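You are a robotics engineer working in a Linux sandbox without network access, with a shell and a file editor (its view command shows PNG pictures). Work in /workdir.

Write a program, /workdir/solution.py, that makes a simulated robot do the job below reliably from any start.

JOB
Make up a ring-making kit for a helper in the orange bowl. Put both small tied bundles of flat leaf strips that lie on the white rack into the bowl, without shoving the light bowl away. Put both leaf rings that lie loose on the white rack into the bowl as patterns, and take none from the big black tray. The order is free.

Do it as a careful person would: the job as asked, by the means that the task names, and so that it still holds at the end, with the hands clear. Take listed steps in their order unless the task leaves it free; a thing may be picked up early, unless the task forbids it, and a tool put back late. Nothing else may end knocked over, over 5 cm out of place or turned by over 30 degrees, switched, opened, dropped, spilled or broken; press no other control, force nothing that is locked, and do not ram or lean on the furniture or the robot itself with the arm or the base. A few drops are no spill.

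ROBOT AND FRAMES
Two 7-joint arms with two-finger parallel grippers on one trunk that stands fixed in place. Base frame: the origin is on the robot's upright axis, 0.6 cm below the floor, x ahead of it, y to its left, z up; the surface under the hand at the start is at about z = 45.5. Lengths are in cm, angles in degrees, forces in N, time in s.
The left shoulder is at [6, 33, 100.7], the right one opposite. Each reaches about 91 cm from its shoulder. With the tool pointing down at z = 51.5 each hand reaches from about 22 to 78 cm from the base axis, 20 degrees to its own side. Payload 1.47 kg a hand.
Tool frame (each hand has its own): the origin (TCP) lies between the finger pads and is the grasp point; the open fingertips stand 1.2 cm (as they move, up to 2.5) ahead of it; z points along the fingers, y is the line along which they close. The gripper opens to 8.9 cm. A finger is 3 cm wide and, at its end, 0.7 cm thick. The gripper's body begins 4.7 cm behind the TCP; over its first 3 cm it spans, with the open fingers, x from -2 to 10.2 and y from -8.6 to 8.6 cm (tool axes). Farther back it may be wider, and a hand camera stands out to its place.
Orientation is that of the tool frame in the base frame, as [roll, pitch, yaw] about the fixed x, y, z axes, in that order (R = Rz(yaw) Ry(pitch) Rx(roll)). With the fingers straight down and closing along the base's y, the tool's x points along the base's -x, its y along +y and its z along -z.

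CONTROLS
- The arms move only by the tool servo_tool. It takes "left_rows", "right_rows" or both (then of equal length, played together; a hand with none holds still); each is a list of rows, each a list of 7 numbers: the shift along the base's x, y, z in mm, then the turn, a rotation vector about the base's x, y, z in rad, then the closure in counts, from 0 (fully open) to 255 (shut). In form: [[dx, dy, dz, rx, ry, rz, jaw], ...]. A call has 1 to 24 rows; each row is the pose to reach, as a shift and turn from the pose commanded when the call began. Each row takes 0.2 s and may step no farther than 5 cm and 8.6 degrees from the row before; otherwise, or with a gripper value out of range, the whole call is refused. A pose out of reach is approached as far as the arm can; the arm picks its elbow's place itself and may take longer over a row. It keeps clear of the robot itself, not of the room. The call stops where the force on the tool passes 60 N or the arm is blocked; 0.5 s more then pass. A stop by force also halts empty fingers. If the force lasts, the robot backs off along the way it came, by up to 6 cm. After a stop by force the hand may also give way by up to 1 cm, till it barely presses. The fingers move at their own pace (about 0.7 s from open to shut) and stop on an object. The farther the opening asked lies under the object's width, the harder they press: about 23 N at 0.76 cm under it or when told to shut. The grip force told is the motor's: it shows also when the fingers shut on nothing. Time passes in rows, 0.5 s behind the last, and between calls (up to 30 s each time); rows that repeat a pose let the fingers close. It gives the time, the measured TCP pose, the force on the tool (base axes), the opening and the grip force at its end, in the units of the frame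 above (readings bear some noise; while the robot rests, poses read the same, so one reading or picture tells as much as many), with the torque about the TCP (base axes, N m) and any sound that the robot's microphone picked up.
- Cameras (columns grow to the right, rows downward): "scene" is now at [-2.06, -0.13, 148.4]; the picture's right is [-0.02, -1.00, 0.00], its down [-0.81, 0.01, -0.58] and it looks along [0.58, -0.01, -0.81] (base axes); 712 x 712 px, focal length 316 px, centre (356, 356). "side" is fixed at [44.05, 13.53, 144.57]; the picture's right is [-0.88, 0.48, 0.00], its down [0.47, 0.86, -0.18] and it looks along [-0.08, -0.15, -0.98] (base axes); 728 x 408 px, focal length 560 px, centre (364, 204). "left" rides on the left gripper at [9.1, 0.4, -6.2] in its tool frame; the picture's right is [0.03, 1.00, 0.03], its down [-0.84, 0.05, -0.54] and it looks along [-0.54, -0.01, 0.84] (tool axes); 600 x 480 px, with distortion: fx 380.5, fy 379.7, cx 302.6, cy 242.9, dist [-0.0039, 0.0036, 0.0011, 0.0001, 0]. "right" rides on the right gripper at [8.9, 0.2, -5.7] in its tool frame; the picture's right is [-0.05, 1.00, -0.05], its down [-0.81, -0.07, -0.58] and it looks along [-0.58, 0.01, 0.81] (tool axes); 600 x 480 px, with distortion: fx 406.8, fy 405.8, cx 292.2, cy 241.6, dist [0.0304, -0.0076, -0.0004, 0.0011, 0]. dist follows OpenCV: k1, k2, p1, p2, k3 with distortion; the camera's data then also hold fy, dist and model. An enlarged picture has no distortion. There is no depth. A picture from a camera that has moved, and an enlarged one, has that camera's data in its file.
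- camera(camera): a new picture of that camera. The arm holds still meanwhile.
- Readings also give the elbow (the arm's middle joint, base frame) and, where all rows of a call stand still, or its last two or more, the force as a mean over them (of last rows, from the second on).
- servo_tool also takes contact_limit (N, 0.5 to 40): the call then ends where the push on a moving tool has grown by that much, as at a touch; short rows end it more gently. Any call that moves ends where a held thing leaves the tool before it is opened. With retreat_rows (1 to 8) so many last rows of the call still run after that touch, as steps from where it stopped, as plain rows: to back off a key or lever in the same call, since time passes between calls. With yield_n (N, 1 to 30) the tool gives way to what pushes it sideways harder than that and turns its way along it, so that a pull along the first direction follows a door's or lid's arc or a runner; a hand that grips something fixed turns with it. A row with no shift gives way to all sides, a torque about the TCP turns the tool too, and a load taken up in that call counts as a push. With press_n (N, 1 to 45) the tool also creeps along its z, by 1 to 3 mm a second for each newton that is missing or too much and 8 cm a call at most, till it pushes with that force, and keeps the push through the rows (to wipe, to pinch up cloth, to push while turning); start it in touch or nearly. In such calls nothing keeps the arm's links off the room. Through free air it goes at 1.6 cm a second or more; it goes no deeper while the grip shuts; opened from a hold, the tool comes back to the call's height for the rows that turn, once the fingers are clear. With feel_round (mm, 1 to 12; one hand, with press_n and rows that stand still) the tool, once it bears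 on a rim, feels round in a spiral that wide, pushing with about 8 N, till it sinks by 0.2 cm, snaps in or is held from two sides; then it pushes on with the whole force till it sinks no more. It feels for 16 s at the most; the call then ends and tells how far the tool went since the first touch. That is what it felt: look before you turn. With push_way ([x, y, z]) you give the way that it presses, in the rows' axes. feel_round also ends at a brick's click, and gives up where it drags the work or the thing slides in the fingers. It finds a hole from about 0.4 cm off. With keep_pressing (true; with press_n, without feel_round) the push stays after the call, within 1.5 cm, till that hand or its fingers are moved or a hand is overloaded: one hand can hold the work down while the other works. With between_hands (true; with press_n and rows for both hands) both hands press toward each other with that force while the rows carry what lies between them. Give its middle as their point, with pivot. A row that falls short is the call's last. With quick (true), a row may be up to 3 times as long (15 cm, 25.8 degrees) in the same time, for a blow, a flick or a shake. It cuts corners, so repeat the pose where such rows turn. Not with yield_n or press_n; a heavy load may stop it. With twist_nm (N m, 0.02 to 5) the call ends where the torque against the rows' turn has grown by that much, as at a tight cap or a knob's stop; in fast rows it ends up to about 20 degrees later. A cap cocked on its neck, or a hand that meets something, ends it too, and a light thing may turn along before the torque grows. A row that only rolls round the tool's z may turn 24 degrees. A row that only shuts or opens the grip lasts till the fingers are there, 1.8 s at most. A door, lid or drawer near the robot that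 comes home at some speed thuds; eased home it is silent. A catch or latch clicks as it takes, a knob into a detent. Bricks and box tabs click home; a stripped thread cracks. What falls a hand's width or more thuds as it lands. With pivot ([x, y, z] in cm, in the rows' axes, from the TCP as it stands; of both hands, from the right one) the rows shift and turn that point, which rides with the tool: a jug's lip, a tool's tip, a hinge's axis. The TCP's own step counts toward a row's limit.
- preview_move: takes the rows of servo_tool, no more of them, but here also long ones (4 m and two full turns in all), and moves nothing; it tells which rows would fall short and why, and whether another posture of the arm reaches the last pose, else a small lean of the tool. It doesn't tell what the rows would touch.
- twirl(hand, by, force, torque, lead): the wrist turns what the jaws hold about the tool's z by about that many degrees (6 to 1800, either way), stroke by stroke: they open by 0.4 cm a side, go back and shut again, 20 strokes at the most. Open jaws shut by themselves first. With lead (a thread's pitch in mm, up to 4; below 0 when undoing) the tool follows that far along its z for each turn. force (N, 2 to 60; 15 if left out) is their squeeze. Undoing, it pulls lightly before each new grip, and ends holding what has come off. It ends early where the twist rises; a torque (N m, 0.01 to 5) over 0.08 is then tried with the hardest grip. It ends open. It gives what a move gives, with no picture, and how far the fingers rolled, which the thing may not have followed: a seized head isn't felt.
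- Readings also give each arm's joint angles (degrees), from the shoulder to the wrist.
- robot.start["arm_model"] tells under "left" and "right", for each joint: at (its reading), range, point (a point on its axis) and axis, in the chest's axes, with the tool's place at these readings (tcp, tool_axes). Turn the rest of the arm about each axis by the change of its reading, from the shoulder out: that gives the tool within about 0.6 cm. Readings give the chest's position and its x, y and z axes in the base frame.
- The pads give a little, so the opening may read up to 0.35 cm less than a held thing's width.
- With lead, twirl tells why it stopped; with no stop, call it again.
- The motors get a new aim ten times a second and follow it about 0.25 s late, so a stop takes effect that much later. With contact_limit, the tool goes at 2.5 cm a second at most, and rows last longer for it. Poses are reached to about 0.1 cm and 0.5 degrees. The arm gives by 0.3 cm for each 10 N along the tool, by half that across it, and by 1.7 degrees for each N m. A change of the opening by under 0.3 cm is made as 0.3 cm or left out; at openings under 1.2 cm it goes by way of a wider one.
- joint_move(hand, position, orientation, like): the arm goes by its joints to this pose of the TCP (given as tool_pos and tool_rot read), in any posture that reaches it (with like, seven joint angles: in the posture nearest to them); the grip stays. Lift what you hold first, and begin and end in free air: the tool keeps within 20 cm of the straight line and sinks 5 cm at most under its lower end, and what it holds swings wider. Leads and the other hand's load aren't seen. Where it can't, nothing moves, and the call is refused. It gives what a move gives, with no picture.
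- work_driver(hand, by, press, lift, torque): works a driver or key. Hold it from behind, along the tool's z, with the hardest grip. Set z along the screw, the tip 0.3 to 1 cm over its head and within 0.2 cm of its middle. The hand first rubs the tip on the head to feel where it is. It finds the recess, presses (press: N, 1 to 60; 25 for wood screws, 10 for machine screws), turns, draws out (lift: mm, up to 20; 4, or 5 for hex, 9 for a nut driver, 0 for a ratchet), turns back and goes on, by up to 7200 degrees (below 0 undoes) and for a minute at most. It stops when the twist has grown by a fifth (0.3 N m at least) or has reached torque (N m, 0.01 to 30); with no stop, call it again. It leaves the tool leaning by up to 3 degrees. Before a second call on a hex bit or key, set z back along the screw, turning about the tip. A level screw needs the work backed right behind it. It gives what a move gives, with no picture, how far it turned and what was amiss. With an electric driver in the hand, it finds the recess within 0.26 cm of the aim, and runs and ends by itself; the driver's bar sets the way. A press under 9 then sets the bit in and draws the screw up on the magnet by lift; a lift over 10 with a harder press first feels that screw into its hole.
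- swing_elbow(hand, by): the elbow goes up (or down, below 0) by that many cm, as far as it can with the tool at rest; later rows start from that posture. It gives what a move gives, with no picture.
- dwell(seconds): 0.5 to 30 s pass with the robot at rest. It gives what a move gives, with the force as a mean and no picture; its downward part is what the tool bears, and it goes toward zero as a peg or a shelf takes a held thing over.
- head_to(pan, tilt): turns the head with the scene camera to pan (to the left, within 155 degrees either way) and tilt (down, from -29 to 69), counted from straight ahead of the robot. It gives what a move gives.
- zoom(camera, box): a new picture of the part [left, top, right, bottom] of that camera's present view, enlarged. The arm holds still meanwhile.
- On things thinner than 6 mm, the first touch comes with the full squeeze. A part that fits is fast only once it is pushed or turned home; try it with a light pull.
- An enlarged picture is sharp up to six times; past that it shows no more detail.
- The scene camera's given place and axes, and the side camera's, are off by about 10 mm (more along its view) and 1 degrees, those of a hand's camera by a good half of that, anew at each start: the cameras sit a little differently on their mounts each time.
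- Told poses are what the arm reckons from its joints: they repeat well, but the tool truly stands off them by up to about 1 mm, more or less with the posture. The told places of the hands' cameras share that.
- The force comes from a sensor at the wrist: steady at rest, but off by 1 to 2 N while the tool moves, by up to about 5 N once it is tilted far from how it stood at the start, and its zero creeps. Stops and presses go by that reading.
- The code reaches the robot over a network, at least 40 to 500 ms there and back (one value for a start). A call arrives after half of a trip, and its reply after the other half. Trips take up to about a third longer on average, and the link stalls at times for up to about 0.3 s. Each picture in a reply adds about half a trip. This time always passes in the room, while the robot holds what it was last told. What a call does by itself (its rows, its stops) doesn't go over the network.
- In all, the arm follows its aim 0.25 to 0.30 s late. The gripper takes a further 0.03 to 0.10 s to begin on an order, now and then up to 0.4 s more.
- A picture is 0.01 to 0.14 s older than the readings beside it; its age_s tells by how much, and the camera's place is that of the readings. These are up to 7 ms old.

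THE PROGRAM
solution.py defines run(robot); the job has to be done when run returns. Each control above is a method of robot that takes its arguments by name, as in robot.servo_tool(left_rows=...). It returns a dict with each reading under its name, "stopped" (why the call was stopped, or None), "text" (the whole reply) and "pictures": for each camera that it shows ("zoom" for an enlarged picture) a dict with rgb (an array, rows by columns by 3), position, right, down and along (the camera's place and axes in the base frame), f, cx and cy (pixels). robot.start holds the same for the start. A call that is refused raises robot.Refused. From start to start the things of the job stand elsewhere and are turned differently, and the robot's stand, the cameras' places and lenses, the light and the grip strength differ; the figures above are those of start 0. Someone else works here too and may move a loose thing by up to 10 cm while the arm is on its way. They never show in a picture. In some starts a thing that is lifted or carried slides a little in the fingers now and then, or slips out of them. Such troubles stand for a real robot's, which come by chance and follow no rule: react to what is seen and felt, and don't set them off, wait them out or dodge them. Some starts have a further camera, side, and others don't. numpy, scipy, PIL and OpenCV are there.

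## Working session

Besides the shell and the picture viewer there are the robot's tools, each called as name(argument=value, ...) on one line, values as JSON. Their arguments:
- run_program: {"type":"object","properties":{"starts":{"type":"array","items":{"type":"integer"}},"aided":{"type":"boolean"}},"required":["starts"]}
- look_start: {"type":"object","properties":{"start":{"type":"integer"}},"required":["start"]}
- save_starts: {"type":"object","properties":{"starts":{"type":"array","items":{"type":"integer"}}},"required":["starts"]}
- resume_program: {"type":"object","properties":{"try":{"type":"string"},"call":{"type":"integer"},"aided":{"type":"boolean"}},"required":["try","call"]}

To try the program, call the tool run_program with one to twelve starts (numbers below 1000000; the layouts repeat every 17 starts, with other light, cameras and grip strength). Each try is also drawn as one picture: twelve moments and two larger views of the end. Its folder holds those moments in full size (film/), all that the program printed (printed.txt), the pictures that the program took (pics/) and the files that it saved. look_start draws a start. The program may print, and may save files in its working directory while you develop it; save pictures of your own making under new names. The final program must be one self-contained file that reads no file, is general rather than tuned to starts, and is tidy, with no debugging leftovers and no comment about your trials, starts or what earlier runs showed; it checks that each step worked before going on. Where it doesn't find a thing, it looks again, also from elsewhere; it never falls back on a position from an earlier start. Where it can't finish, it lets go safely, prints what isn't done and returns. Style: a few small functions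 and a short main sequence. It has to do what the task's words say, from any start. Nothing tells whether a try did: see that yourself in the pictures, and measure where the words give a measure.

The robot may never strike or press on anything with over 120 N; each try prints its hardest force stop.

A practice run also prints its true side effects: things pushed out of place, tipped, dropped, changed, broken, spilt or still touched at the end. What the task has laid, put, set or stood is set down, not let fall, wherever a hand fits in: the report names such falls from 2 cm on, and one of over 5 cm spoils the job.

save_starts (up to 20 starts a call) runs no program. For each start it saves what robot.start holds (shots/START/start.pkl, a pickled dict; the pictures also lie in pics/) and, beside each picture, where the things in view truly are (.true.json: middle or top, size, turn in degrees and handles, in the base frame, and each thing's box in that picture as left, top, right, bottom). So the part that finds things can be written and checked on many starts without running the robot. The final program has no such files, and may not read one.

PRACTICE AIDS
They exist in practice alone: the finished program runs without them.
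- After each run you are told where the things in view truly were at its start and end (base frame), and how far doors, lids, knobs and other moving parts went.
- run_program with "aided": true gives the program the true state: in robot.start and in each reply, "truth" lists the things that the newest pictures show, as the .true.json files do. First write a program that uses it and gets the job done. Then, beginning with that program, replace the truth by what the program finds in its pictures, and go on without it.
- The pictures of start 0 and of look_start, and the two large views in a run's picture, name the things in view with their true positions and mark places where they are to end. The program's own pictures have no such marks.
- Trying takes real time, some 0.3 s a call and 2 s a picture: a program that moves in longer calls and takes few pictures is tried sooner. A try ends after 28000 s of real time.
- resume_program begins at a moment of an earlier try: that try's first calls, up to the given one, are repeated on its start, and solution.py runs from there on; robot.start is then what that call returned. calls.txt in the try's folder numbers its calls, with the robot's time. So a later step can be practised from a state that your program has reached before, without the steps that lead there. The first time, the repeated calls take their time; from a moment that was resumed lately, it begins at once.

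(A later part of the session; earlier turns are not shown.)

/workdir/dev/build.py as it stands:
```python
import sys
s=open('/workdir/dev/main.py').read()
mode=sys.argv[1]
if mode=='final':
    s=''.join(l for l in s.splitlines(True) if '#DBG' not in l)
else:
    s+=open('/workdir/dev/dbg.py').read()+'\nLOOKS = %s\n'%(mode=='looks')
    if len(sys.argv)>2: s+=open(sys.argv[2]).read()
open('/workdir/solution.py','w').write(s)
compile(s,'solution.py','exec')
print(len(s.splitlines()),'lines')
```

run_program(starts=[19,26,34,36,37,38,39,40], aided=true)

```text
start 19: the program ran to its end; ended at 240 s after 166 calls; force stops 0; side effects: none; picture: runs/023_start19/film.png
truly, at the start (base frame, cm): fresh strip bundle middle [37.8, -11.3, 44.9], turned 6.0 degrees; orange bowl middle [38.8, 11.8, 46.7], turned -100.0 degrees; fresh strip bundle middle [50.6, -2.5, 44.9], turned 1.0 degrees; leaf ring middle [54.0, -10.8, 45.2], turned -73.0 degrees; leaf ring middle [68.3, -8.7, 45.3], turned -89.0 degrees; leaf strip middle [64.5, 16.7, 55.2], turned -119.0 degrees; leaf strip middle [60.9, 18.9, 52.5], turned -87.0 degrees; leaf strip middle [67.6, 24.1, 55.4], turned -83.0 degrees; leaf strip middle [67.8, 16.7, 55.5], turned -68.0 degrees; leaf strip middle [64.1, 29.7, 54.9], turned -85.0 degrees; leaf strip middle [67.4, 25.6, 55.2], turned -66.0 degrees; leaf strip middle [67.7, 27.4, 55.7], turned -110.0 degrees; leaf strip middle [61.5, 28.0, 52.6], turned -80.0 degrees; leaf strip middle [71.0, 18.6, 55.4], turned -101.0 degrees; leaf strip middle [69.9, 15.5, 54.8], turned -168.0 degrees; leaf strip middle [69.3, 28.3, 55.1], turned -26.0 degrees
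truly, at the end (base frame, cm): fresh strip bundle middle [38.1, 15.0, 49.6], turned 163.0 degrees; orange bowl middle [38.7, 11.7, 46.7], turned -100.0 degrees; fresh strip bundle middle [36.9, 9.2, 49.4], turned -6.0 degrees; leaf ring middle [38.5, 14.3, 46.0], turned -63.0 degrees; leaf ring middle [36.1, 10.3, 45.9], turned -65.0 degrees; leaf strip middle [64.5, 16.7, 55.2], turned -119.0 degrees; leaf strip middle [60.9, 18.9, 52.5], turned -87.0 degrees; leaf strip middle [67.8, 16.7, 55.5], turned -68.0 degrees; leaf strip middle [69.9, 15.5, 54.8], turned -168.0 degrees; leaf strip middle [72.1, 14.8, 55.6], turned -128.0 degrees; leaf strip middle [73.0, 11.9, 55.9], turned -138.0 degrees; leaf strip middle [71.5, 16.2, 55.0], turned -73.0 degrees; leaf strip middle [71.0, 18.6, 55.4], turned -101.0 degrees; leaf strip middle [67.6, 24.1, 55.4], turned -83.0 degrees; leaf strip middle [57.0, 3.6, 43.7], turned 3.0 degrees; big strip bundle middle [62.7, 20.6, 48.1], turned -85.0 degrees
Both rings and both bundles are in the bowl.

start 26: the program ran to its end; ended at 268 s after 167 calls; force stops 0; side effects: none; picture: runs/023_start26/film.png
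truly, at the start (base frame, cm): fresh strip bundle middle [42.0, -6.5, 45.0], turned 7.0 degrees; orange bowl middle [38.0, 16.3, 46.8], turned -77.0 degrees; fresh strip bundle middle [36.4, 3.1, 45.0], turned 175.0 degrees; leaf ring middle [55.7, -4.2, 45.4], turned -81.0 degrees; leaf ring middle [67.7, -4.9, 45.4], turned -89.0 degrees; leaf strip middle [64.0, 20.3, 55.2], turned -119.0 degrees; leaf strip middle [67.2, 20.2, 55.5], turned -68.0 degrees; leaf strip middle [67.1, 27.6, 55.4], turned -83.0 degrees; leaf strip middle [66.9, 29.1, 55.2], turned -66.0 degrees; leaf strip middle [70.5, 22.2, 55.4], turned -102.0 degrees; leaf strip middle [67.2, 30.9, 55.7], turned -110.0 degrees; leaf strip middle [69.3, 19.1, 54.8], turned -168.0 degrees; leaf strip middle [73.4, 23.4, 56.7], turned -118.0 degrees; leaf strip middle [72.6, 28.2, 56.8], turned -119.0 degrees; leaf strip middle [71.5, 18.4, 55.6], turned -128.0 degrees; leaf strip middle [70.9, 19.8, 55.0], turned -73.0 degrees
truly, at the end (base frame, cm): fresh strip bundle middle [35.4, 15.1, 49.5], turned 138.0 degrees; orange bowl middle [38.0, 16.3, 46.8], turned -77.0 degrees; fresh strip bundle middle [39.5, 19.4, 49.5], turned 123.0 degrees; leaf ring middle [35.6, 15.0, 46.0], turned -93.0 degrees; leaf ring middle [37.0, 18.8, 46.0], turned -43.0 degrees; leaf strip middle [64.0, 20.3, 55.2], turned -119.0 degrees; leaf strip middle [60.4, 22.5, 52.5], turned -87.0 degrees; leaf strip middle [67.2, 20.2, 55.5], turned -68.0 degrees; leaf strip middle [69.3, 19.1, 54.8], turned -168.0 degrees; leaf strip middle [71.5, 18.4, 55.6], turned -128.0 degrees; leaf strip middle [72.4, 15.5, 55.9], turned -138.0 degrees; leaf strip middle [70.9, 19.8, 55.0], turned -73.0 degrees; leaf strip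 middle [67.1, 27.6, 55.4], turned -83.0 degrees; leaf strip middle [70.5, 22.2, 55.4], turned -102.0 degrees; leaf strip middle [57.4, 7.7, 44.4], turned 9.0 degrees; leaf strip middle [55.4, 5.8, 44.1], turned 12.0 degrees
Both rings and both bundles are in the bowl.

start 34: the program ran to its end; ended at 304 s after 165 calls; force stops 0; side effects: none; picture: runs/023_start34/film.png
truly, at the start (base frame, cm): fresh strip bundle middle [37.6, -5.1, 46.9], turned 9.0 degrees; orange bowl middle [38.2, 19.8, 48.8], turned -86.0 degrees; fresh strip bundle middle [36.8, 4.2, 46.9], turned -178.0 degrees; leaf ring middle [52.4, -2.6, 47.2], turned -81.0 degrees; leaf ring middle [68.7, -2.6, 47.4], turned -90.0 degrees; leaf ring middle [48.5, -17.2, 53.0], turned 173.0 degrees; leaf ring middle [69.9, -23.2, 54.3], turned 84.0 degrees; leaf ring middle [57.1, -20.6, 51.3], turned -156.0 degrees; leaf ring middle [56.1, -14.5, 50.6], turned 90.0 degrees; leaf ring middle [57.4, -29.3, 53.8], turned -6.0 degrees; leaf ring middle [52.2, -19.9, 51.2], turned 42.0 degrees; leaf ring middle [56.2, -25.2, 51.5], turned 121.0 degrees; leaf ring middle [43.3, -22.6, 54.4], turned 5.0 degrees; leaf ring middle [61.5, -25.8, 51.6], turned -123.0 degrees; leaf ring middle [68.6, -21.0, 51.0], turned -120.0 degrees; leaf ring middle [71.3, -18.1, 51.5], turned 54.0 degrees
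truly, at the end (base frame, cm): fresh strip bundle middle [34.9, 20.0, 51.5], turned 56.0 degrees; orange bowl middle [38.2, 19.8, 48.8], turned -86.0 degrees; fresh strip bundle middle [39.5, 17.1, 51.5], turned -122.0 degrees; leaf ring middle [35.4, 18.7, 48.2], turned 28.0 degrees; leaf ring middle [38.8, 16.8, 48.0], turned -140.0 degrees; leaf strip middle [61.7, 25.9, 54.7], turned -88.0 degrees; leaf strip middle [65.4, 23.5, 57.4], turned -120.0 degrees; leaf strip middle [62.5, 35.1, 54.5], turned -81.0 degrees; leaf strip middle [68.7, 23.5, 57.8], turned -69.0 degrees; leaf strip middle [65.3, 36.8, 57.1], turned -86.0 degrees; leaf strip middle [68.8, 31.0, 57.6], turned -84.0 degrees; leaf strip middle [68.6, 32.6, 57.4], turned -67.0 degrees; leaf strip middle [69.0, 34.4, 57.9], turned -111.0 degrees; cabbage seedling middle [48.7, 35.3, 52.5], turned -90.0 degrees; big strip bundle middle [63.6, 27.6, 50.2], turned -86.0 degrees; cabbage seedling middle [48.2, 37.7, 54.9], turned -90.0 degrees
Both rings and both bundles are in the bowl.

start 36: the program ran to its end; ended at 350 s after 211 calls; force stops 0; side effects: none; picture: runs/023_start36/film.png
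truly, at the start (base frame, cm): fresh strip bundle middle [37.8, -11.3, 44.9], turned 6.0 degrees; orange bowl middle [38.8, 11.8, 46.7], turned -100.0 degrees; fresh strip bundle middle [50.6, -2.5, 44.9], turned 1.0 degrees; leaf ring middle [54.0, -10.8, 45.2], turned -73.0 degrees; leaf ring middle [68.2, -8.8, 45.3], turned -89.0 degrees; leaf ring middle [48.8, -23.3, 50.8], turned 174.0 degrees; leaf ring middle [43.8, -28.7, 52.2], turned 6.0 degrees; leaf ring middle [52.5, -25.9, 49.1], turned 43.0 degrees; leaf ring middle [57.3, -26.5, 49.1], turned -155.0 degrees; leaf ring middle [56.2, -20.5, 48.5], turned 91.0 degrees; leaf ring middle [43.8, -23.9, 49.8], turned 67.0 degrees; leaf ring middle [46.9, -26.1, 48.7], turned 23.0 degrees; leaf ring middle [57.7, -35.0, 51.6], turned -5.0 degrees; leaf ring middle [49.8, -21.2, 47.6], turned -135.0 degrees; leaf ring middle [56.5, -31.0, 49.3], turned 123.0 degrees; leaf ring middle [49.9, -35.1, 51.2], turned 170.0 degrees
truly, at the end (base frame, cm): fresh strip bundle middle [37.2, 14.2, 49.6], turned 9.0 degrees; orange bowl middle [38.9, 11.7, 46.7], turned -100.0 degrees; fresh strip bundle middle [38.1, 8.5, 49.3], turned 23.0 degrees; leaf ring middle [36.1, 10.6, 45.9], turned -101.0 degrees; leaf ring middle [38.0, 13.8, 45.9], turned -14.0 degrees; leaf strip middle [64.5, 16.7, 55.2], turned -119.0 degrees; leaf strip middle [60.9, 18.9, 52.5], turned -87.0 degrees; leaf strip middle [67.8, 16.7, 55.5], turned -68.0 degrees; leaf strip middle [69.9, 15.5, 54.8], turned -168.0 degrees; leaf strip middle [72.1, 14.8, 55.6], turned -128.0 degrees; leaf strip middle [73.0, 11.9, 55.9], turned -138.0 degrees; leaf strip middle [71.5, 16.2, 55.0], turned -73.0 degrees; leaf strip middle [71.0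, 18.6, 55.4], turned -101.0 degrees; leaf strip middle [67.6, 24.1, 55.4], turned -83.0 degrees; leaf strip middle [57.0, 3.6, 43.7], turned 3.0 degrees; big strip bundle middle [62.7, 20.6, 48.1], turned -85.0 degrees
Looking again: the bundle or the bowl is no longer where it was
Both rings and both bundles are in the bowl.

start 37: the program ran to its end; ended at 307 s after 210 calls; force stops 0; side effects: none; picture: runs/023_start37/film.png
truly, at the start (base frame, cm): fresh strip bundle middle [37.9, -1.5, 44.7], turned 174.0 degrees; orange bowl middle [35.8, 21.9, 46.5], turned -72.0 degrees; fresh strip bundle middle [35.1, 6.5, 44.7], turned 3.0 degrees; leaf ring middle [53.1, 2.7, 45.1], turned -82.0 degrees; leaf ring middle [65.1, 1.0, 45.1], turned -87.0 degrees; leaf ring middle [67.1, -19.1, 51.8], turned 86.0 degrees; leaf ring middle [68.2, -14.0, 49.1], turned 57.0 degrees; leaf ring middle [55.1, -25.5, 51.4], turned -4.0 degrees; leaf ring middle [65.7, -16.9, 48.7], turned -118.0 degrees; leaf ring middle [54.5, -17.0, 49.0], turned -154.0 degrees; leaf ring middle [59.0, -21.9, 49.3], turned -121.0 degrees; leaf ring middle [66.0, -21.5, 49.2], turned 81.0 degrees; leaf ring middle [53.2, -11.1, 48.3], turned 92.0 degrees; leaf ring middle [64.7, -11.3, 47.4], turned 28.0 degrees; leaf ring middle [53.8, -21.6, 49.1], turned 124.0 degrees; leaf ring middle [46.0, -14.0, 50.6], turned 175.0 degrees
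truly, at the end (base frame, cm): fresh strip bundle middle [37.2, 19.6, 49.2], turned -119.0 degrees; orange bowl middle [35.7, 21.9, 46.5], turned -72.0 degrees; fresh strip bundle middle [33.3, 22.0, 49.1], turned 57.0 degrees; leaf ring middle [32.9, 21.1, 45.7], turned -122.0 degrees; leaf ring middle [36.9, 19.4, 45.9], turned -143.0 degrees; leaf strip middle [57.2, 28.6, 52.3], turned -86.0 degrees; leaf strip middle [60.8, 26.4, 55.0], turned -118.0 degrees; leaf strip middle [64.1, 26.5, 55.3], turned -67.0 degrees; leaf strip middle [57.6, 37.7, 52.3], turned -79.0 degrees; leaf strip middle [60.2, 39.5, 54.7], turned -84.0 degrees; leaf strip middle [63.8, 33.9, 55.2], turned -81.0 degrees; leaf strip middle [63.6, 35.4, 55.0], turned -65.0 degrees; leaf strip middle [63.9, 37.2, 55.5], turned -109.0 degrees; leaf strip middle [66.3, 25.4, 54.6], turned -166.0 degrees; big strip bundle middle [58.9, 30.3, 47.9], turned -84.0 degrees; leaf strip middle [67.4, 28.5, 55.2], turned -100.0 degrees
Looking again: the bundle or the bowl is no longer where it was
Both rings and both bundles are in the bowl.

start 38: the program ran to its end; ended at 264 s after 164 calls; force stops 0; side effects: none; picture: runs/023_start38/film.png
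truly, at the start (base frame, cm): fresh strip bundle middle [41.5, -8.6, 41.3], turned -4.0 degrees; orange bowl middle [39.5, 11.3, 43.0], turned -106.0 degrees; fresh strip bundle middle [40.4, -2.3, 41.3], turned -9.0 degrees; leaf ring middle [54.6, -9.1, 41.6], turned -106.0 degrees; leaf ring middle [67.9, -11.8, 41.7], turned -93.0 degrees; leaf strip middle [66.6, 23.9, 50.6], turned -89.0 degrees; leaf strip middle [66.0, 11.8, 50.9], turned -124.0 degrees; leaf strip middle [62.9, 14.1, 48.4], turned -91.0 degrees; leaf strip middle [69.4, 18.5, 51.1], turned -87.0 degrees; leaf strip middle [64.0, 22.5, 48.4], turned -84.0 degrees; leaf strip middle [69.8, 21.5, 51.3], turned -114.0 degrees; leaf strip middle [69.4, 19.9, 50.9], turned -70.0 degrees; leaf strip middle [69.0, 11.6, 51.1], turned -72.0 degrees; leaf ring middle [48.8, -24.0, 46.7], turned 170.0 degrees; leaf strip middle [71.3, 22.2, 50.8], turned -30.0 degrees; leaf ring middle [43.8, -28.7, 48.0], turned 2.0 degrees
truly, at the end (base frame, cm): fresh strip bundle middle [38.2, 13.8, 45.7], turned -1.0 degrees; orange bowl middle [39.5, 11.3, 43.0], turned -106.0 degrees; fresh strip bundle middle [37.6, 8.8, 45.5], turned -4.0 degrees; leaf ring middle [36.9, 10.6, 42.2], turned -1.0 degrees; leaf ring middle [39.1, 13.9, 42.3], turned -14.0 degrees; leaf strip middle [66.0, 11.8, 50.9], turned -124.0 degrees; leaf strip middle [62.9, 14.1, 48.4], turned -91.0 degrees; leaf strip middle [69.0, 11.6, 51.1], turned -72.0 degrees; leaf strip middle [70.9, 10.4, 50.5], turned -172.0 degrees; leaf strip middle [69.4, 18.5, 51.1], turned -87.0 degrees; leaf strip middle [72.9, 9.6, 51.3], turned -132.0 degrees; leaf strip middle [64.0, 22.5, 48.4], turned -84.0 degrees; leaf strip middle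 [72.2, 13.2, 51.0], turned -106.0 degrees; leaf strip middle [72.5, 10.9, 50.7], turned -77.0 degrees; leaf strip middle [73.5, 6.8, 51.5], turned -142.0 degrees; leaf strip middle [69.4, 19.9, 50.9], turned -70.0 degrees
Both rings and both bundles are in the bowl.

start 39: the program ran to its end; ended at 407 s after 207 calls; force stops 0; side effects: none; picture: runs/023_start39/film.png
truly, at the start (base frame, cm): fresh strip bundle middle [36.6, -8.7, 39.2], turned -5.0 degrees; orange bowl middle [36.2, 13.0, 40.9], turned -80.0 degrees; fresh strip bundle middle [35.9, -0.5, 39.2], turned 176.0 degrees; leaf ring middle [48.3, -5.8, 39.5], turned -81.0 degrees; leaf ring middle [62.9, -6.0, 39.6], turned -92.0 degrees; leaf ring middle [40.6, -23.6, 45.7], turned 5.0 degrees; leaf ring middle [39.2, -29.9, 46.5], turned -161.0 degrees; leaf ring middle [45.1, -18.8, 44.5], turned 173.0 degrees; leaf ring middle [29.9, -24.3, 46.3], turned -140.0 degrees; leaf ring middle [40.7, -19.3, 43.6], turned 66.0 degrees; leaf ring middle [45.9, -29.3, 44.8], turned 169.0 degrees; leaf ring middle [38.2, -25.9, 43.6], turned -146.0 degrees; leaf strip middle [59.7, 16.4, 48.5], turned -121.0 degrees; leaf ring middle [43.4, -21.3, 42.7], turned 22.0 degrees; leaf ring middle [38.8, -22.5, 42.5], turned 31.0 degrees; leaf ring middle [34.6, -21.0, 43.1], turned -151.0 degrees
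truly, at the end (base frame, cm): fresh strip bundle middle [35.6, 15.6, 43.3], turned -12.0 degrees; orange bowl middle [36.2, 13.1, 40.9], turned -80.0 degrees; fresh strip bundle middle [34.1, 11.0, 43.3], turned 168.0 degrees; leaf ring middle [34.1, 12.2, 40.5], turned -91.0 degrees; leaf ring middle [35.5, 15.4, 40.2], turned -34.0 degrees; leaf strip middle [59.7, 16.4, 48.5], turned -121.0 degrees; leaf strip middle [56.6, 18.4, 46.1], turned -88.0 degrees; leaf strip middle [62.6, 16.3, 48.7], turned -69.0 degrees; leaf strip middle [64.5, 15.3, 48.1], turned -169.0 degrees; leaf strip middle [66.5, 14.6, 48.8], turned -129.0 degrees; leaf strip middle [67.2, 12.0, 49.1], turned -139.0 degrees; leaf strip middle [65.9, 15.9, 48.3], turned -74.0 degrees; leaf strip middle [65.6, 18.0, 48.6], turned -103.0 degrees; leaf strip middle [62.6, 23.0, 48.6], turned -84.0 degrees; leaf strip middle [62.5, 24.3, 48.4], turned -67.0 degrees; leaf strip middle [57.3, 26.5, 46.1], turned -81.0 degrees
Looking again: the bundle had to be drawn into the open
Both rings and both bundles are in the bowl.

start 40: the program ran to its end; ended at 233 s after 165 calls; force stops 0; side effects: none; picture: runs/023_start40/film.png
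truly, at the start (base frame, cm): fresh strip bundle middle [35.9, -8.3, 41.8], turned -4.0 degrees; orange bowl middle [35.7, 13.8, 43.5], turned -89.0 degrees; fresh strip bundle middle [37.5, -0.9, 41.8], turned -179.0 degrees; leaf ring middle [49.3, -8.0, 42.1], turned -103.0 degrees; leaf ring middle [62.8, -6.5, 42.2], turned -89.0 degrees; leaf ring middle [52.7, -30.4, 47.9], turned -6.0 degrees; leaf ring middle [45.6, -30.5, 47.5], turned 170.0 degrees; leaf ring middle [40.1, -24.6, 48.4], turned 6.0 degrees; leaf strip middle [68.1, 19.3, 52.6], turned -118.0 degrees; leaf ring middle [44.7, -19.7, 47.1], turned 173.0 degrees; leaf strip middle [62.4, 16.5, 51.5], turned -69.0 degrees; leaf strip middle [67.4, 23.8, 52.7], turned -119.0 degrees; leaf strip middle [59.4, 16.6, 51.2], turned -120.0 degrees; leaf ring middle [51.6, -26.8, 45.8], turned 122.0 degrees; leaf strip middle [62.3, 23.3, 51.4], turned -83.0 degrees; leaf ring middle [52.4, -22.7, 45.7], turned -156.0 degrees
truly, at the end (base frame, cm): fresh strip bundle middle [37.2, 16.4, 46.4], turned 0.0 degrees; orange bowl middle [35.8, 13.6, 43.5], turned -90.0 degrees; fresh strip bundle middle [33.9, 12.0, 45.8], turned 169.0 degrees; leaf ring middle [33.2, 12.9, 42.7], turned -121.0 degrees; leaf ring middle [34.8, 16.2, 43.0], turned -30.0 degrees; leaf strip middle [59.4, 16.6, 51.2], turned -120.0 degrees; leaf strip middle [56.2, 18.6, 48.8], turned -88.0 degrees; leaf strip middle [62.4, 16.5, 51.5], turned -69.0 degrees; leaf strip middle [64.3, 15.4, 50.9], turned -168.0 degrees; leaf strip middle [66.3, 14.7, 51.6], turned -128.0 degrees; leaf strip middle [67.1, 12.1, 51.9], turned -139.0 degrees; leaf strip middle [65.8, 16.1, 51.1], turned -74.0 degrees; leaf strip middle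 [62.3, 23.3, 51.4], turned -83.0 degrees; leaf strip middle [65.4, 18.2, 51.4], turned -102.0 degrees; leaf strip middle [62.2, 24.7, 51.2], turned -67.0 degrees; leaf strip middle [56.8, 26.9, 48.8], turned -80.0 degrees
Both rings and both bundles are in the bowl.
```

```bash
cd /workdir && python3 dev/build.py final && wc solution.py && sed -n 1,400p solution.py
```

```text
1153 lines
 1153  6739 56290 solution.py
"""Put the two loose leaf rings and the two tied strip bundles into the orange bowl.

Lengths are in cm and angles in degrees, in the base frame. A tool pose is
[x, y, z, heading, roll, pitch]: heading is where the hand's camera stands out to,
roll tilts the closing line, and pitch swings the fingers toward the heading.
"""
import contextlib
import copy
import itertools
from dataclasses import dataclass, replace

import cv2
import numpy as np
from scipy import ndimage
from scipy.optimize import least_squares, minimize
from scipy.spatial.transform import Rotation

UP = np.array([0.0, 0.0, 1.0])
FULL_OPENING, TRUNK_RADIUS = 8.89, 17.0
EASY_POSTURE = [-18, 0, 0, 140, 0, 40, -118]
HOVER = 6.5  # how far before a grip the hand slows down
CAMERA_ON_TOOL, CAMERA_AIM = np.array([9.0, 0.0, -6.0]), 24.0  # aimed a little beside the fingers
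SURVEY_HEIGHT = 39.0
# Camera place and aim, from the bowl toward the rack's back and toward the tray, and the wrist's twist.
SURVEY = [((3, -6), (2, -7), 80), ((-2, 0), (0, -2), 130), ((-2, 11), (0, 8), 95), ((0, 23), (2, 20), 60),
          ((6, 33), (7, 24), 110), ((12, 22), (12, 20), 135), ((12, 7), (12, 4), 100), ((17, -2), (17, 1), 75),
          ((22, 10), (26, 13), 55), ((25, 21), (30, 19), 45), ((22, 33), (27, 23), 70)]
# Length, width and height of the things, for a bowl of 10 cm radius.
SIZES = {"ring": np.array([4.0, 4.0, 3.35]), "bundle": np.array([16.8, 3.65, 2.65])}
SHAPES = {"ring": np.array([(np.cos(a), np.sin(a), z) for a in np.arange(18) * np.pi / 9 for z in (-1, 1)]),
          "bundle": np.array(list(itertools.product(np.linspace(-1, 1, 25), (-1, 0, 1), (-1, 1))))}
# The bowl's inside: radii as shares of the rim's radius, and heights as shares of the rim's height.
BOWL_PROFILE = (0.39, 0.53, 0.68, 0.74, 0.96), (0.115, 0.185, 0.28, 0.345, 1.0)
# Rings are soft and crush: the openings to try, as shares of the width, and the push in N for sliding a thing.
GRIPS, PRESS = {"ring": (0.89, 0.85), "bundle": (0.5,)}, {"ring": 2, "bundle": 5}
HOPELESS = 40  # the cost from which on a pose is not tried
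WANTED, PATIENCE = 2, 4  # things of each kind; further tries for one of them


class Trouble(Exception):
    """A step did not work out."""


class OutOfReach(Trouble):
    """This hand finds no way to a thing."""


class FellShort(Trouble):
    """The arm did not get where it was sent."""


# ---------------------------------------------------------------- geometry

def unit(degrees):
    return np.array([np.cos(np.radians(degrees)), np.sin(np.radians(degrees)), 0.0])


def bearing(vector):
    return np.degrees(np.arctan2(vector[..., 1], vector[..., 0]))


def wrap(degrees):
    return (degrees + 180) % 360 - 180


def turn(angles):
    return Rotation.from_euler("ZXY", np.asarray(angles) * [1, 1, -1], degrees=True).as_matrix()


def angles_of(turns):
    return Rotation.from_matrix(turns).as_euler("ZXY", degrees=True) * [1, 1, -1]


def tool_axes(pose):
    return turn(pose[..., 3:]) * [1, -1, -1]


def tip_lead(opening):
    """How far the fingertips stand ahead of the TCP."""
    return np.interp(opening, [0, 2, 3.7, 5.4, 6.8, 8.9], [2.45, 2.5, 2.4, 2.2, 1.9, 1.2])


def lattice(*axes):
    return np.stack(np.meshgrid(*axes, indexing="ij"), -1).reshape(-1, len(axes))


# ---------------------------------------------------------------- pictures

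class View:
    """A picture without lens distortion, with the pose of its camera."""

    def __init__(self, picture):
        self.lens = np.array([[picture["f"], 0, picture["cx"]],
                              [0, picture.get("fy", picture["f"]), picture["cy"]], [0, 0, 1.0]])
        distortion = np.array(picture.get("dist", np.zeros(5)), float)
        rgb = np.ascontiguousarray(picture["rgb"], np.uint8)
        self.rgb = cv2.undistort(rgb, self.lens, distortion)
        self.valid = cv2.undistort(np.full(rgb.shape[:2], 255, np.uint8), self.lens, distortion) // 255
        self.told_eye = np.array(picture["position"], float)
        self.told_turn = Rotation.from_matrix(np.array([picture[k] for k in ("right", "down", "along")]).T)
        self.remount(np.zeros(6))

    def remount(self, error):
        self.eye = self.told_eye + self.told_turn.apply(error[:3])
        self.axes = (self.told_turn * Rotation.from_rotvec(error[3:], degrees=True)).as_matrix()

    def mask_fingers(self, pose, opening):
        for side in (-1, 1):
            corners = [[x, side * (opening / 2 + y), tip_lead(opening) - back] for x in (-1.8, 1.8)
                       for y, back in ((-0.4, -0.4), (1.2, -0.4), (1.9, 3.5), (4, 5), (-0.4, 5))]
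            pixels = self.project(pose[:3] + corners @ tool_axes(pose).T)
            cv2.fillConvexPoly(self.valid, cv2.convexHull(pixels.astype(np.int32)), 0)

    def white(self):
        """The colour cast, from the palest pixels."""
        pixels = self.rgb[self.rgb.max(2) < 250].astype(float)
        pale = np.median(pixels[pixels.min(1) >= np.percentile(pixels.min(1), 92)], 0) + 1
        return pale / pale.mean()

    def classify(self, white):
        rgb = cv2.GaussianBlur((self.rgb / white).astype(np.float32), (0, 0), 0.9)
        red, green, blue = cv2.split(rgb)
        hue, saturation, value = cv2.split(cv2.cvtColor(rgb, cv2.COLOR_RGB2HSV))
        self.greenness = (green - 0.75 * red - 0.25 * blue) / (green + 15)
        self.redness = red - green
        self.orange = (hue > 12) & (hue < 52) & (saturation > 0.55) & (value > 55)
        self.light = np.log(rgb.mean(2) + 20)
        self.layers = np.dstack([np.clip(self.greenness, 0, 0.13), self.valid])

    def discount_bowl(self, bowl):
        """Inside the rim, where the light turns leaves brown, count what is not orange as leaf."""
        rim = bowl.top + SHAPES["ring"] * [bowl.radius - 0.4, bowl.radius - 0.4, 0]
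        inside = filled(self.project(rim), self.valid.shape) > 0
        if np.sum(inside & self.orange) > 100:
            share = self.redness[inside] / np.median(self.redness[inside & self.orange])
            self.layers[inside, 0] = np.clip(0.2 * (0.7 - share), 0, 0.11)

    def project(self, points):
        pixels = (points - self.eye) @ self.axes @ self.lens.T
        return pixels[..., :2] / np.maximum(pixels[..., 2:], 0.3)

    def rays(self, pixels):
        rays = np.c_[pixels, np.ones(len(pixels))] @ np.linalg.inv(self.lens).T @ self.axes.T
        return rays / np.linalg.norm(rays, axis=1, keepdims=True)

    def on_level(self, pixels, z):
        rays = self.rays(pixels)
        return self.eye + rays * ((z - self.eye[2]) / np.minimum(rays[:, 2], -0.05))[:, None]

    def level_map(self, z):
        """The homography from x, y at height z to pixels."""
        return self.lens @ self.axes.T @ np.c_[np.eye(3)[:, :2], z * UP - self.eye]


def sample(image, pixels):
    return cv2.remap(np.asarray(image, np.float32), pixels.astype(np.float32), None, cv2.INTER_LINEAR)


def filled(pixels, shape):
    """A mask of the convex hull of some pixels."""
    return cv2.fillConvexPoly(np.zeros(shape, np.uint8), cv2.convexHull((16 * pixels).astype(np.int32)), 1, shift=4)


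def blend(views, images, points):
    """The mean of the views' images at a grid of points."""
    total = count = 0
    for view, image in zip(views, images):
        pixels = view.project(points)
        seen = sample(view.valid, pixels)
        total, count = total + seen * sample(image, pixels), count + seen
    return total / np.maximum(count, min(len(views), 1.5))


def level_grid(centre, reach, cell, heading=0.0):
    """Points round a centre; the first index runs along the heading, the second to its left."""
    steps = np.arange(-round(reach / cell), round(reach / cell) + 1) * cell
    return centre + steps[:, None, None] * unit(heading) + steps[None, :, None] * unit(heading + 90)


def mount_error(views):
    """The shift and turn of a hand's camera that make its pictures agree with one another."""
    sift = cv2.SIFT_create(2500, contrastThreshold=0.015)
    found = [(v, *sift.detectAndCompute(cv2.cvtColor(v.rgb, cv2.COLOR_RGB2GRAY), v.valid)) for v in views]
    pairs = []
    for (a, keys_a, looks_a), (b, keys_b, looks_b) in itertools.combinations(found, 2):
        if 4 < np.linalg.norm(a.eye - b.eye) < 28 and min(len(keys_a), len(keys_b)) > 10:
            matches = [keys_a[m.queryIdx].pt + keys_b[m.trainIdx].pt
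                       for m, other in cv2.BFMatcher().knnMatch(looks_a, looks_b, k=2)
                       if m.distance < 0.75 * other.distance]
            pairs.append((a, b, np.reshape(matches, (-1, 4))))

    def misses(error):
        for view in views:
            view.remount(error)
        out = [0.5 * error]
        for a, b, pixels in pairs:
            normals = np.cross(a.rays(pixels[:, :2]), b.eye - a.eye)
            out.append(400 * np.sum(normals * b.rays(pixels[:, 2:]), 1) / np.linalg.norm(normals, axis=1))
        return np.concatenate(out)

    error = np.zeros(6)
    for scale in (8, 3, 1):
        error = least_squares(misses, error, loss="cauchy", f_scale=scale).x
    return error


# ---------------------------------------------------------------- the bowl and the workplace

@dataclass
class Bowl:
    top: np.ndarray  # the middle of the rim
    radius: float


def orange_outlines(view):
    mask = cv2.morphologyEx(view.orange.astype(np.uint8), cv2.MORPH_OPEN, np.ones((3, 3)))
    return [c[:, 0] for c in cv2.findContours(mask, cv2.RETR_EXTERNAL, cv2.CHAIN_APPROX_NONE)[0] if len(c) > 60]


def spot_bowl(view, z):
    """The roundest orange patch of a bowl's size in a head picture, put at height z."""
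    best, best_fill = None, 0.65
    for outline in orange_outlines(view):
        flat = view.on_level(outline, z)[:, :2].astype(np.float32)
        centre, radius = cv2.minEnclosingCircle(flat)
        fill = cv2.contourArea(flat) / (np.pi * radius ** 2)
        if 6.5 < radius < 13 and np.hypot(*centre) < 100 and fill > best_fill:
            best, best_fill = Bowl(np.r_[centre, z], radius), fill
    return best


def back_of(bowl, heading):
    """The direction along the tray's rim that leads away from the robot."""
    along = unit(heading + 90)
    return along if along @ bowl.top > 0 else -along


def spot_tray(view, bowl):
    """A point on the tray's near rim, and the heading across it: a long dark band
    with the pale rack before it and nothing but leaves behind it."""
    cell, reach = 0.5, 70
    grey = view.greenness < 0.05
    bright = np.percentile(sample(view.light, view.project(level_grid(bowl.top, 22, cell))), 93)
    cues = [grey & (view.light > bright - 0.5) & (view.greenness > -0.04), grey & (view.light < bright - 0.7),
            np.clip((view.greenness - 0.035) / 0.08, 0, 1)]
    across, gaps = np.arange(0, reach, cell), np.arange(14, 44, cell)

    def band(cue, start, end):
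        return np.array([cue[(across >= gap + start) & (across < gap + end)].mean() for gap in gaps])

    best = (-np.inf, None, None)
    for heading in range(0, 360, 2):
        along = np.arange(-8, 36, cell)[:, None] * back_of(bowl, heading)
        pixels = view.project(bowl.top + across[:, None, None] * unit(heading) + along)
        pale, dark, leaf = (sample(cue, pixels).mean(1) for cue in cues)
        score = band(pale, -9, -3) * band(dark, 0, 1) * np.maximum(band(leaf - 3 * pale, 2, 26), 0) ** 2
        if score.max() > best[0]:
            best = (score.max(), bowl.top + gaps[np.argmax(score)] * unit(heading), heading)
    return best[1:]


def fit_bowl(views, guess, known_size=False):
    """The rim's circle from the edges of the orange patches; None if too little of it shows."""
    edges = []
    for view in views:
        inner = cv2.erode(view.valid, np.ones((7, 7)), borderValue=0)
        patches = [o for o in orange_outlines(view) if cv2.contourArea(o) > 1500 and
                   np.linalg.norm(view.on_level(o, guess.top[2]).mean(0) - guess.top) < 18]
        if patches:
            pixels = np.concatenate(patches)
            hull = cv2.polylines(np.zeros_like(inner), [cv2.convexHull(pixels)], True, 1, 5)
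            edges.append((view, pixels[(inner * hull)[pixels[:, 1], pixels[:, 0]] > 0]))
    if sum(len(pixels) for _, pixels in edges) < 80:
        return None
    start = np.r_[guess.top, guess.radius]

    def spokes(free):
        circle = np.r_[free, start[len(free):]]
        return np.concatenate([v.on_level(pixels, circle[2]) for v, pixels in edges]) - circle[:3], circle

    def misses(free):
        lines, circle = spokes(free)
        return np.linalg.norm(lines, axis=1) - circle[3]

    def arc(free):
        return 10 * len(np.unique(bearing(spokes(free)[0][abs(misses(free)) < 0.35]) // 10))

    free = start[:2 if known_size else 4]
    for scale in (3, 0.6, 0.15):
        free = least_squares(misses, free, loss="cauchy", f_scale=scale).x
    circle = spokes(free)[1]
    if arc(free) >= 100 and 7 < circle[3] < 13:
        return Bowl(circle[:3], circle[3])
    return guess if known_size and arc(start) >= 60 else None


def rack_height(views, centre, bowl):
    """The level under the bowl's rim at which the rack's bars coincide in all views."""
    bars = [v.light - cv2.GaussianBlur(v.light, (0, 0), 10) for v in views]
    levels = bowl.top[2] - np.arange(3.5, 10, 0.08)
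    return max(levels, key=lambda z: np.var(blend(views, bars, level_grid(np.r_[centre[:2], z], 12, 0.2))))


def stereo_heights(view, others, floor):
    """The height of what each pixel of the halved view shows; NaN where the others don't confirm it."""
    def halved(image):
        return cv2.resize(image.astype(np.float32), None, fx=0.5, fy=0.5, interpolation=cv2.INTER_AREA)

    def mean(image):
        return cv2.blur(image, (5, 5))

    half = np.array([[0.5, 0, -0.25], [0, 0.5, -0.25], [0, 0, 1]])
    own = halved(view.light) - 4
    own_mean, own_spread = mean(own), mean(own * own) - mean(own) ** 2
    layers = [(other, halved(other.light) - 4, halved(other.valid)) for other in others]
    best, heights = np.full_like(own, 0.6), np.full_like(own, np.nan)
    for z in floor + SURVEY_HEIGHT - 1 / np.linspace(1 / (SURVEY_HEIGHT + 1), 1 / (SURVEY_HEIGHT - 19), 100):
        first = second = np.zeros_like(own)
        for other, *images in layers:
            warp = half @ other.level_map(z) @ np.linalg.inv(half @ view.level_map(z))
            light, seen = (cv2.warpPerspective(image, warp, own.shape[::-1], flags=cv2.INTER_LINEAR | cv2.WARP_INVERSE_MAP)
                           for image in images)
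            level = mean(light)
            likeness = 2 * (mean(light * own) - level * own_mean) / (mean(light * light) - level ** 2 + own_spread + 1e-4)
            likeness *= mean(seen) > 0.99
            first, second = np.maximum(first, likeness), np.maximum(second, np.minimum(first, likeness))
        score = mean(first + second) / 2 + (0.15 if abs(z - floor) < 0.4 else 0)
        heights[score > best] = z
        best = np.maximum(best, score)
    return np.where(mean(halved(view.valid)) > 0.99, heights, np.nan)


def point_cloud(views, floor):
    """Surface points, and for each the number of views that agree on it and its greenness."""
    maps = [stereo_heights(v, sorted(views, key=lambda o: np.linalg.norm(o.eye - v.eye))[1:6], floor) for v in views]
    points = np.concatenate([v.on_level(np.argwhere(np.isfinite(m))[:, ::-1] * 2 + 0.5, m[np.isfinite(m)])
                             for v, m in zip(views, maps)])
    greenness = np.concatenate([v.greenness[::2, ::2][np.isfinite(m)] for v, m in zip(views, maps)])
    votes = sum(abs(ndimage.map_coordinates(m, v.project(points).T[::-1] / 2 - 0.25, order=0) - points[:, 2]) < 0.45
                for v, m in zip(views, maps))
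    return points[votes >= 2], votes[votes >= 2], greenness[votes >= 2]


def fit_tray(points, floor, rim, heading):
    """Refine the tray's near rim: the longest level line of points near the rough one.
    Gives a point on its outer top edge and the heading across it."""
    near = points[(abs((points - rim) @ unit(heading)) < 7) & (abs(points[:, 2] - floor - 8.5) < 3.5)] - rim
    best = (0, None, None)
    for angle in heading + np.arange(-10, 10.1, 0.5):
        cells = np.c_[near @ unit(angle), near[:, 2] + rim[2] - floor, near @ unit(angle + 90)]
        counts, (across, high, _) = np.histogramdd(cells, (np.arange(-7, 7, 0.25), np.arange(5, 12, 0.25), np.arange(-40, 40, 1.5)))
        length = np.minimum(ndimage.uniform_filter(counts, (3, 3, 1)), 0.5).sum(2)
        i, j = np.unravel_index(np.argmax(length), length.shape)
        if length[i, j] > best[0]:
            best = (length[i, j], angle, cells[(abs(cells[:, 0] - across[i]) < 1.5) & (abs(cells[:, 1] - high[j] - 0.12) < 0.5)])
    length, angle, cells = best
    if length < 5:
        raise Trouble("the tray's rim is not in the pictures")
    edge = rim + unit(angle) * (np.median(cells[:, 0]) - 0.9)
    return np.r_[edge[:2], floor + np.median(cells[:, 1])], angle


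class Site:
    """The workplace as measured: the rack's height, the bowl, the tray's rim, the room round them, the things."""
    CELL, REACH, TALL = 0.5, 60, 19.0

    def __init__(self, views, bowl, rim, heading):
        self.bowl, self.rim, self.heading, self.things = fit_bowl(views, bowl), rim, heading, []
        if self.bowl is None:
            raise Trouble("the bowl is not in the hand's pictures")
        self.measure(views)
        self.update(views)

    @property
    def back(self):
        return back_of(self.bowl, self.heading)

    def measure(self, views):
        self.floor = rack_height(views, self.rim - 12 * unit(self.heading) + 10 * self.back, self.bowl)
        points, votes, greenness = point_cloud(views, self.floor)
        self.rim, self.heading = fit_tray(points[(votes >= 3) & (greenness < 0.04)], self.floor, self.rim, self.heading)
        self.centre = np.r_[(self.rim - 15 * unit(self.heading) + 15 * self.back)[:2], self.floor]
        self.grid = level_grid(self.centre, self.REACH, self.CELL)
        self.room = self.CELL * ndimage.distance_transform_edt(~self.map_tall(points, votes))

    def map_tall(self, points, votes):
        """Where the crate, the plants and the wall stand; what wasn't seen to be low counts as tall."""
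        low, high = np.zeros((2, *self.grid.shape[:2]), bool)
        at_bowl = self.from_bowl(points) < self.bowl.radius + 2
        raised = points[:, 2] > np.where(at_bowl, self.bowl.top[2] + 1.5, self.floor + 4.2)
        for thing in self.things:
            raised &= thing.distance(points) > 2
        low[self.cells(points[~raised & (votes >= 3)])] = high[self.cells(points[raised])] = True
        known = (((self.grid - self.bowl.top) @ self.back < -self.bowl.radius) | (self.past_rim(self.grid) > -2)
                 | self.over_bowl(self.grid))
        patches, count = ndimage.label(ndimage.binary_dilation(high) & ~known)
        support = np.bincount(patches[self.cells(points[raised & (votes >= 3)])], minlength=count + 1)
        unseen = ~(ndimage.binary_closing(low, iterations=2) | known | (self.past_rim(self.grid) > -12))
        tall = ndimage.binary_opening(unseen, iterations=5) | (support[patches] >= 110) & (patches > 0)
        return ndimage.binary_closing(np.pad(tall, 6, "edge"), iterations=6)[6:-6, 6:-6] & ~known
```

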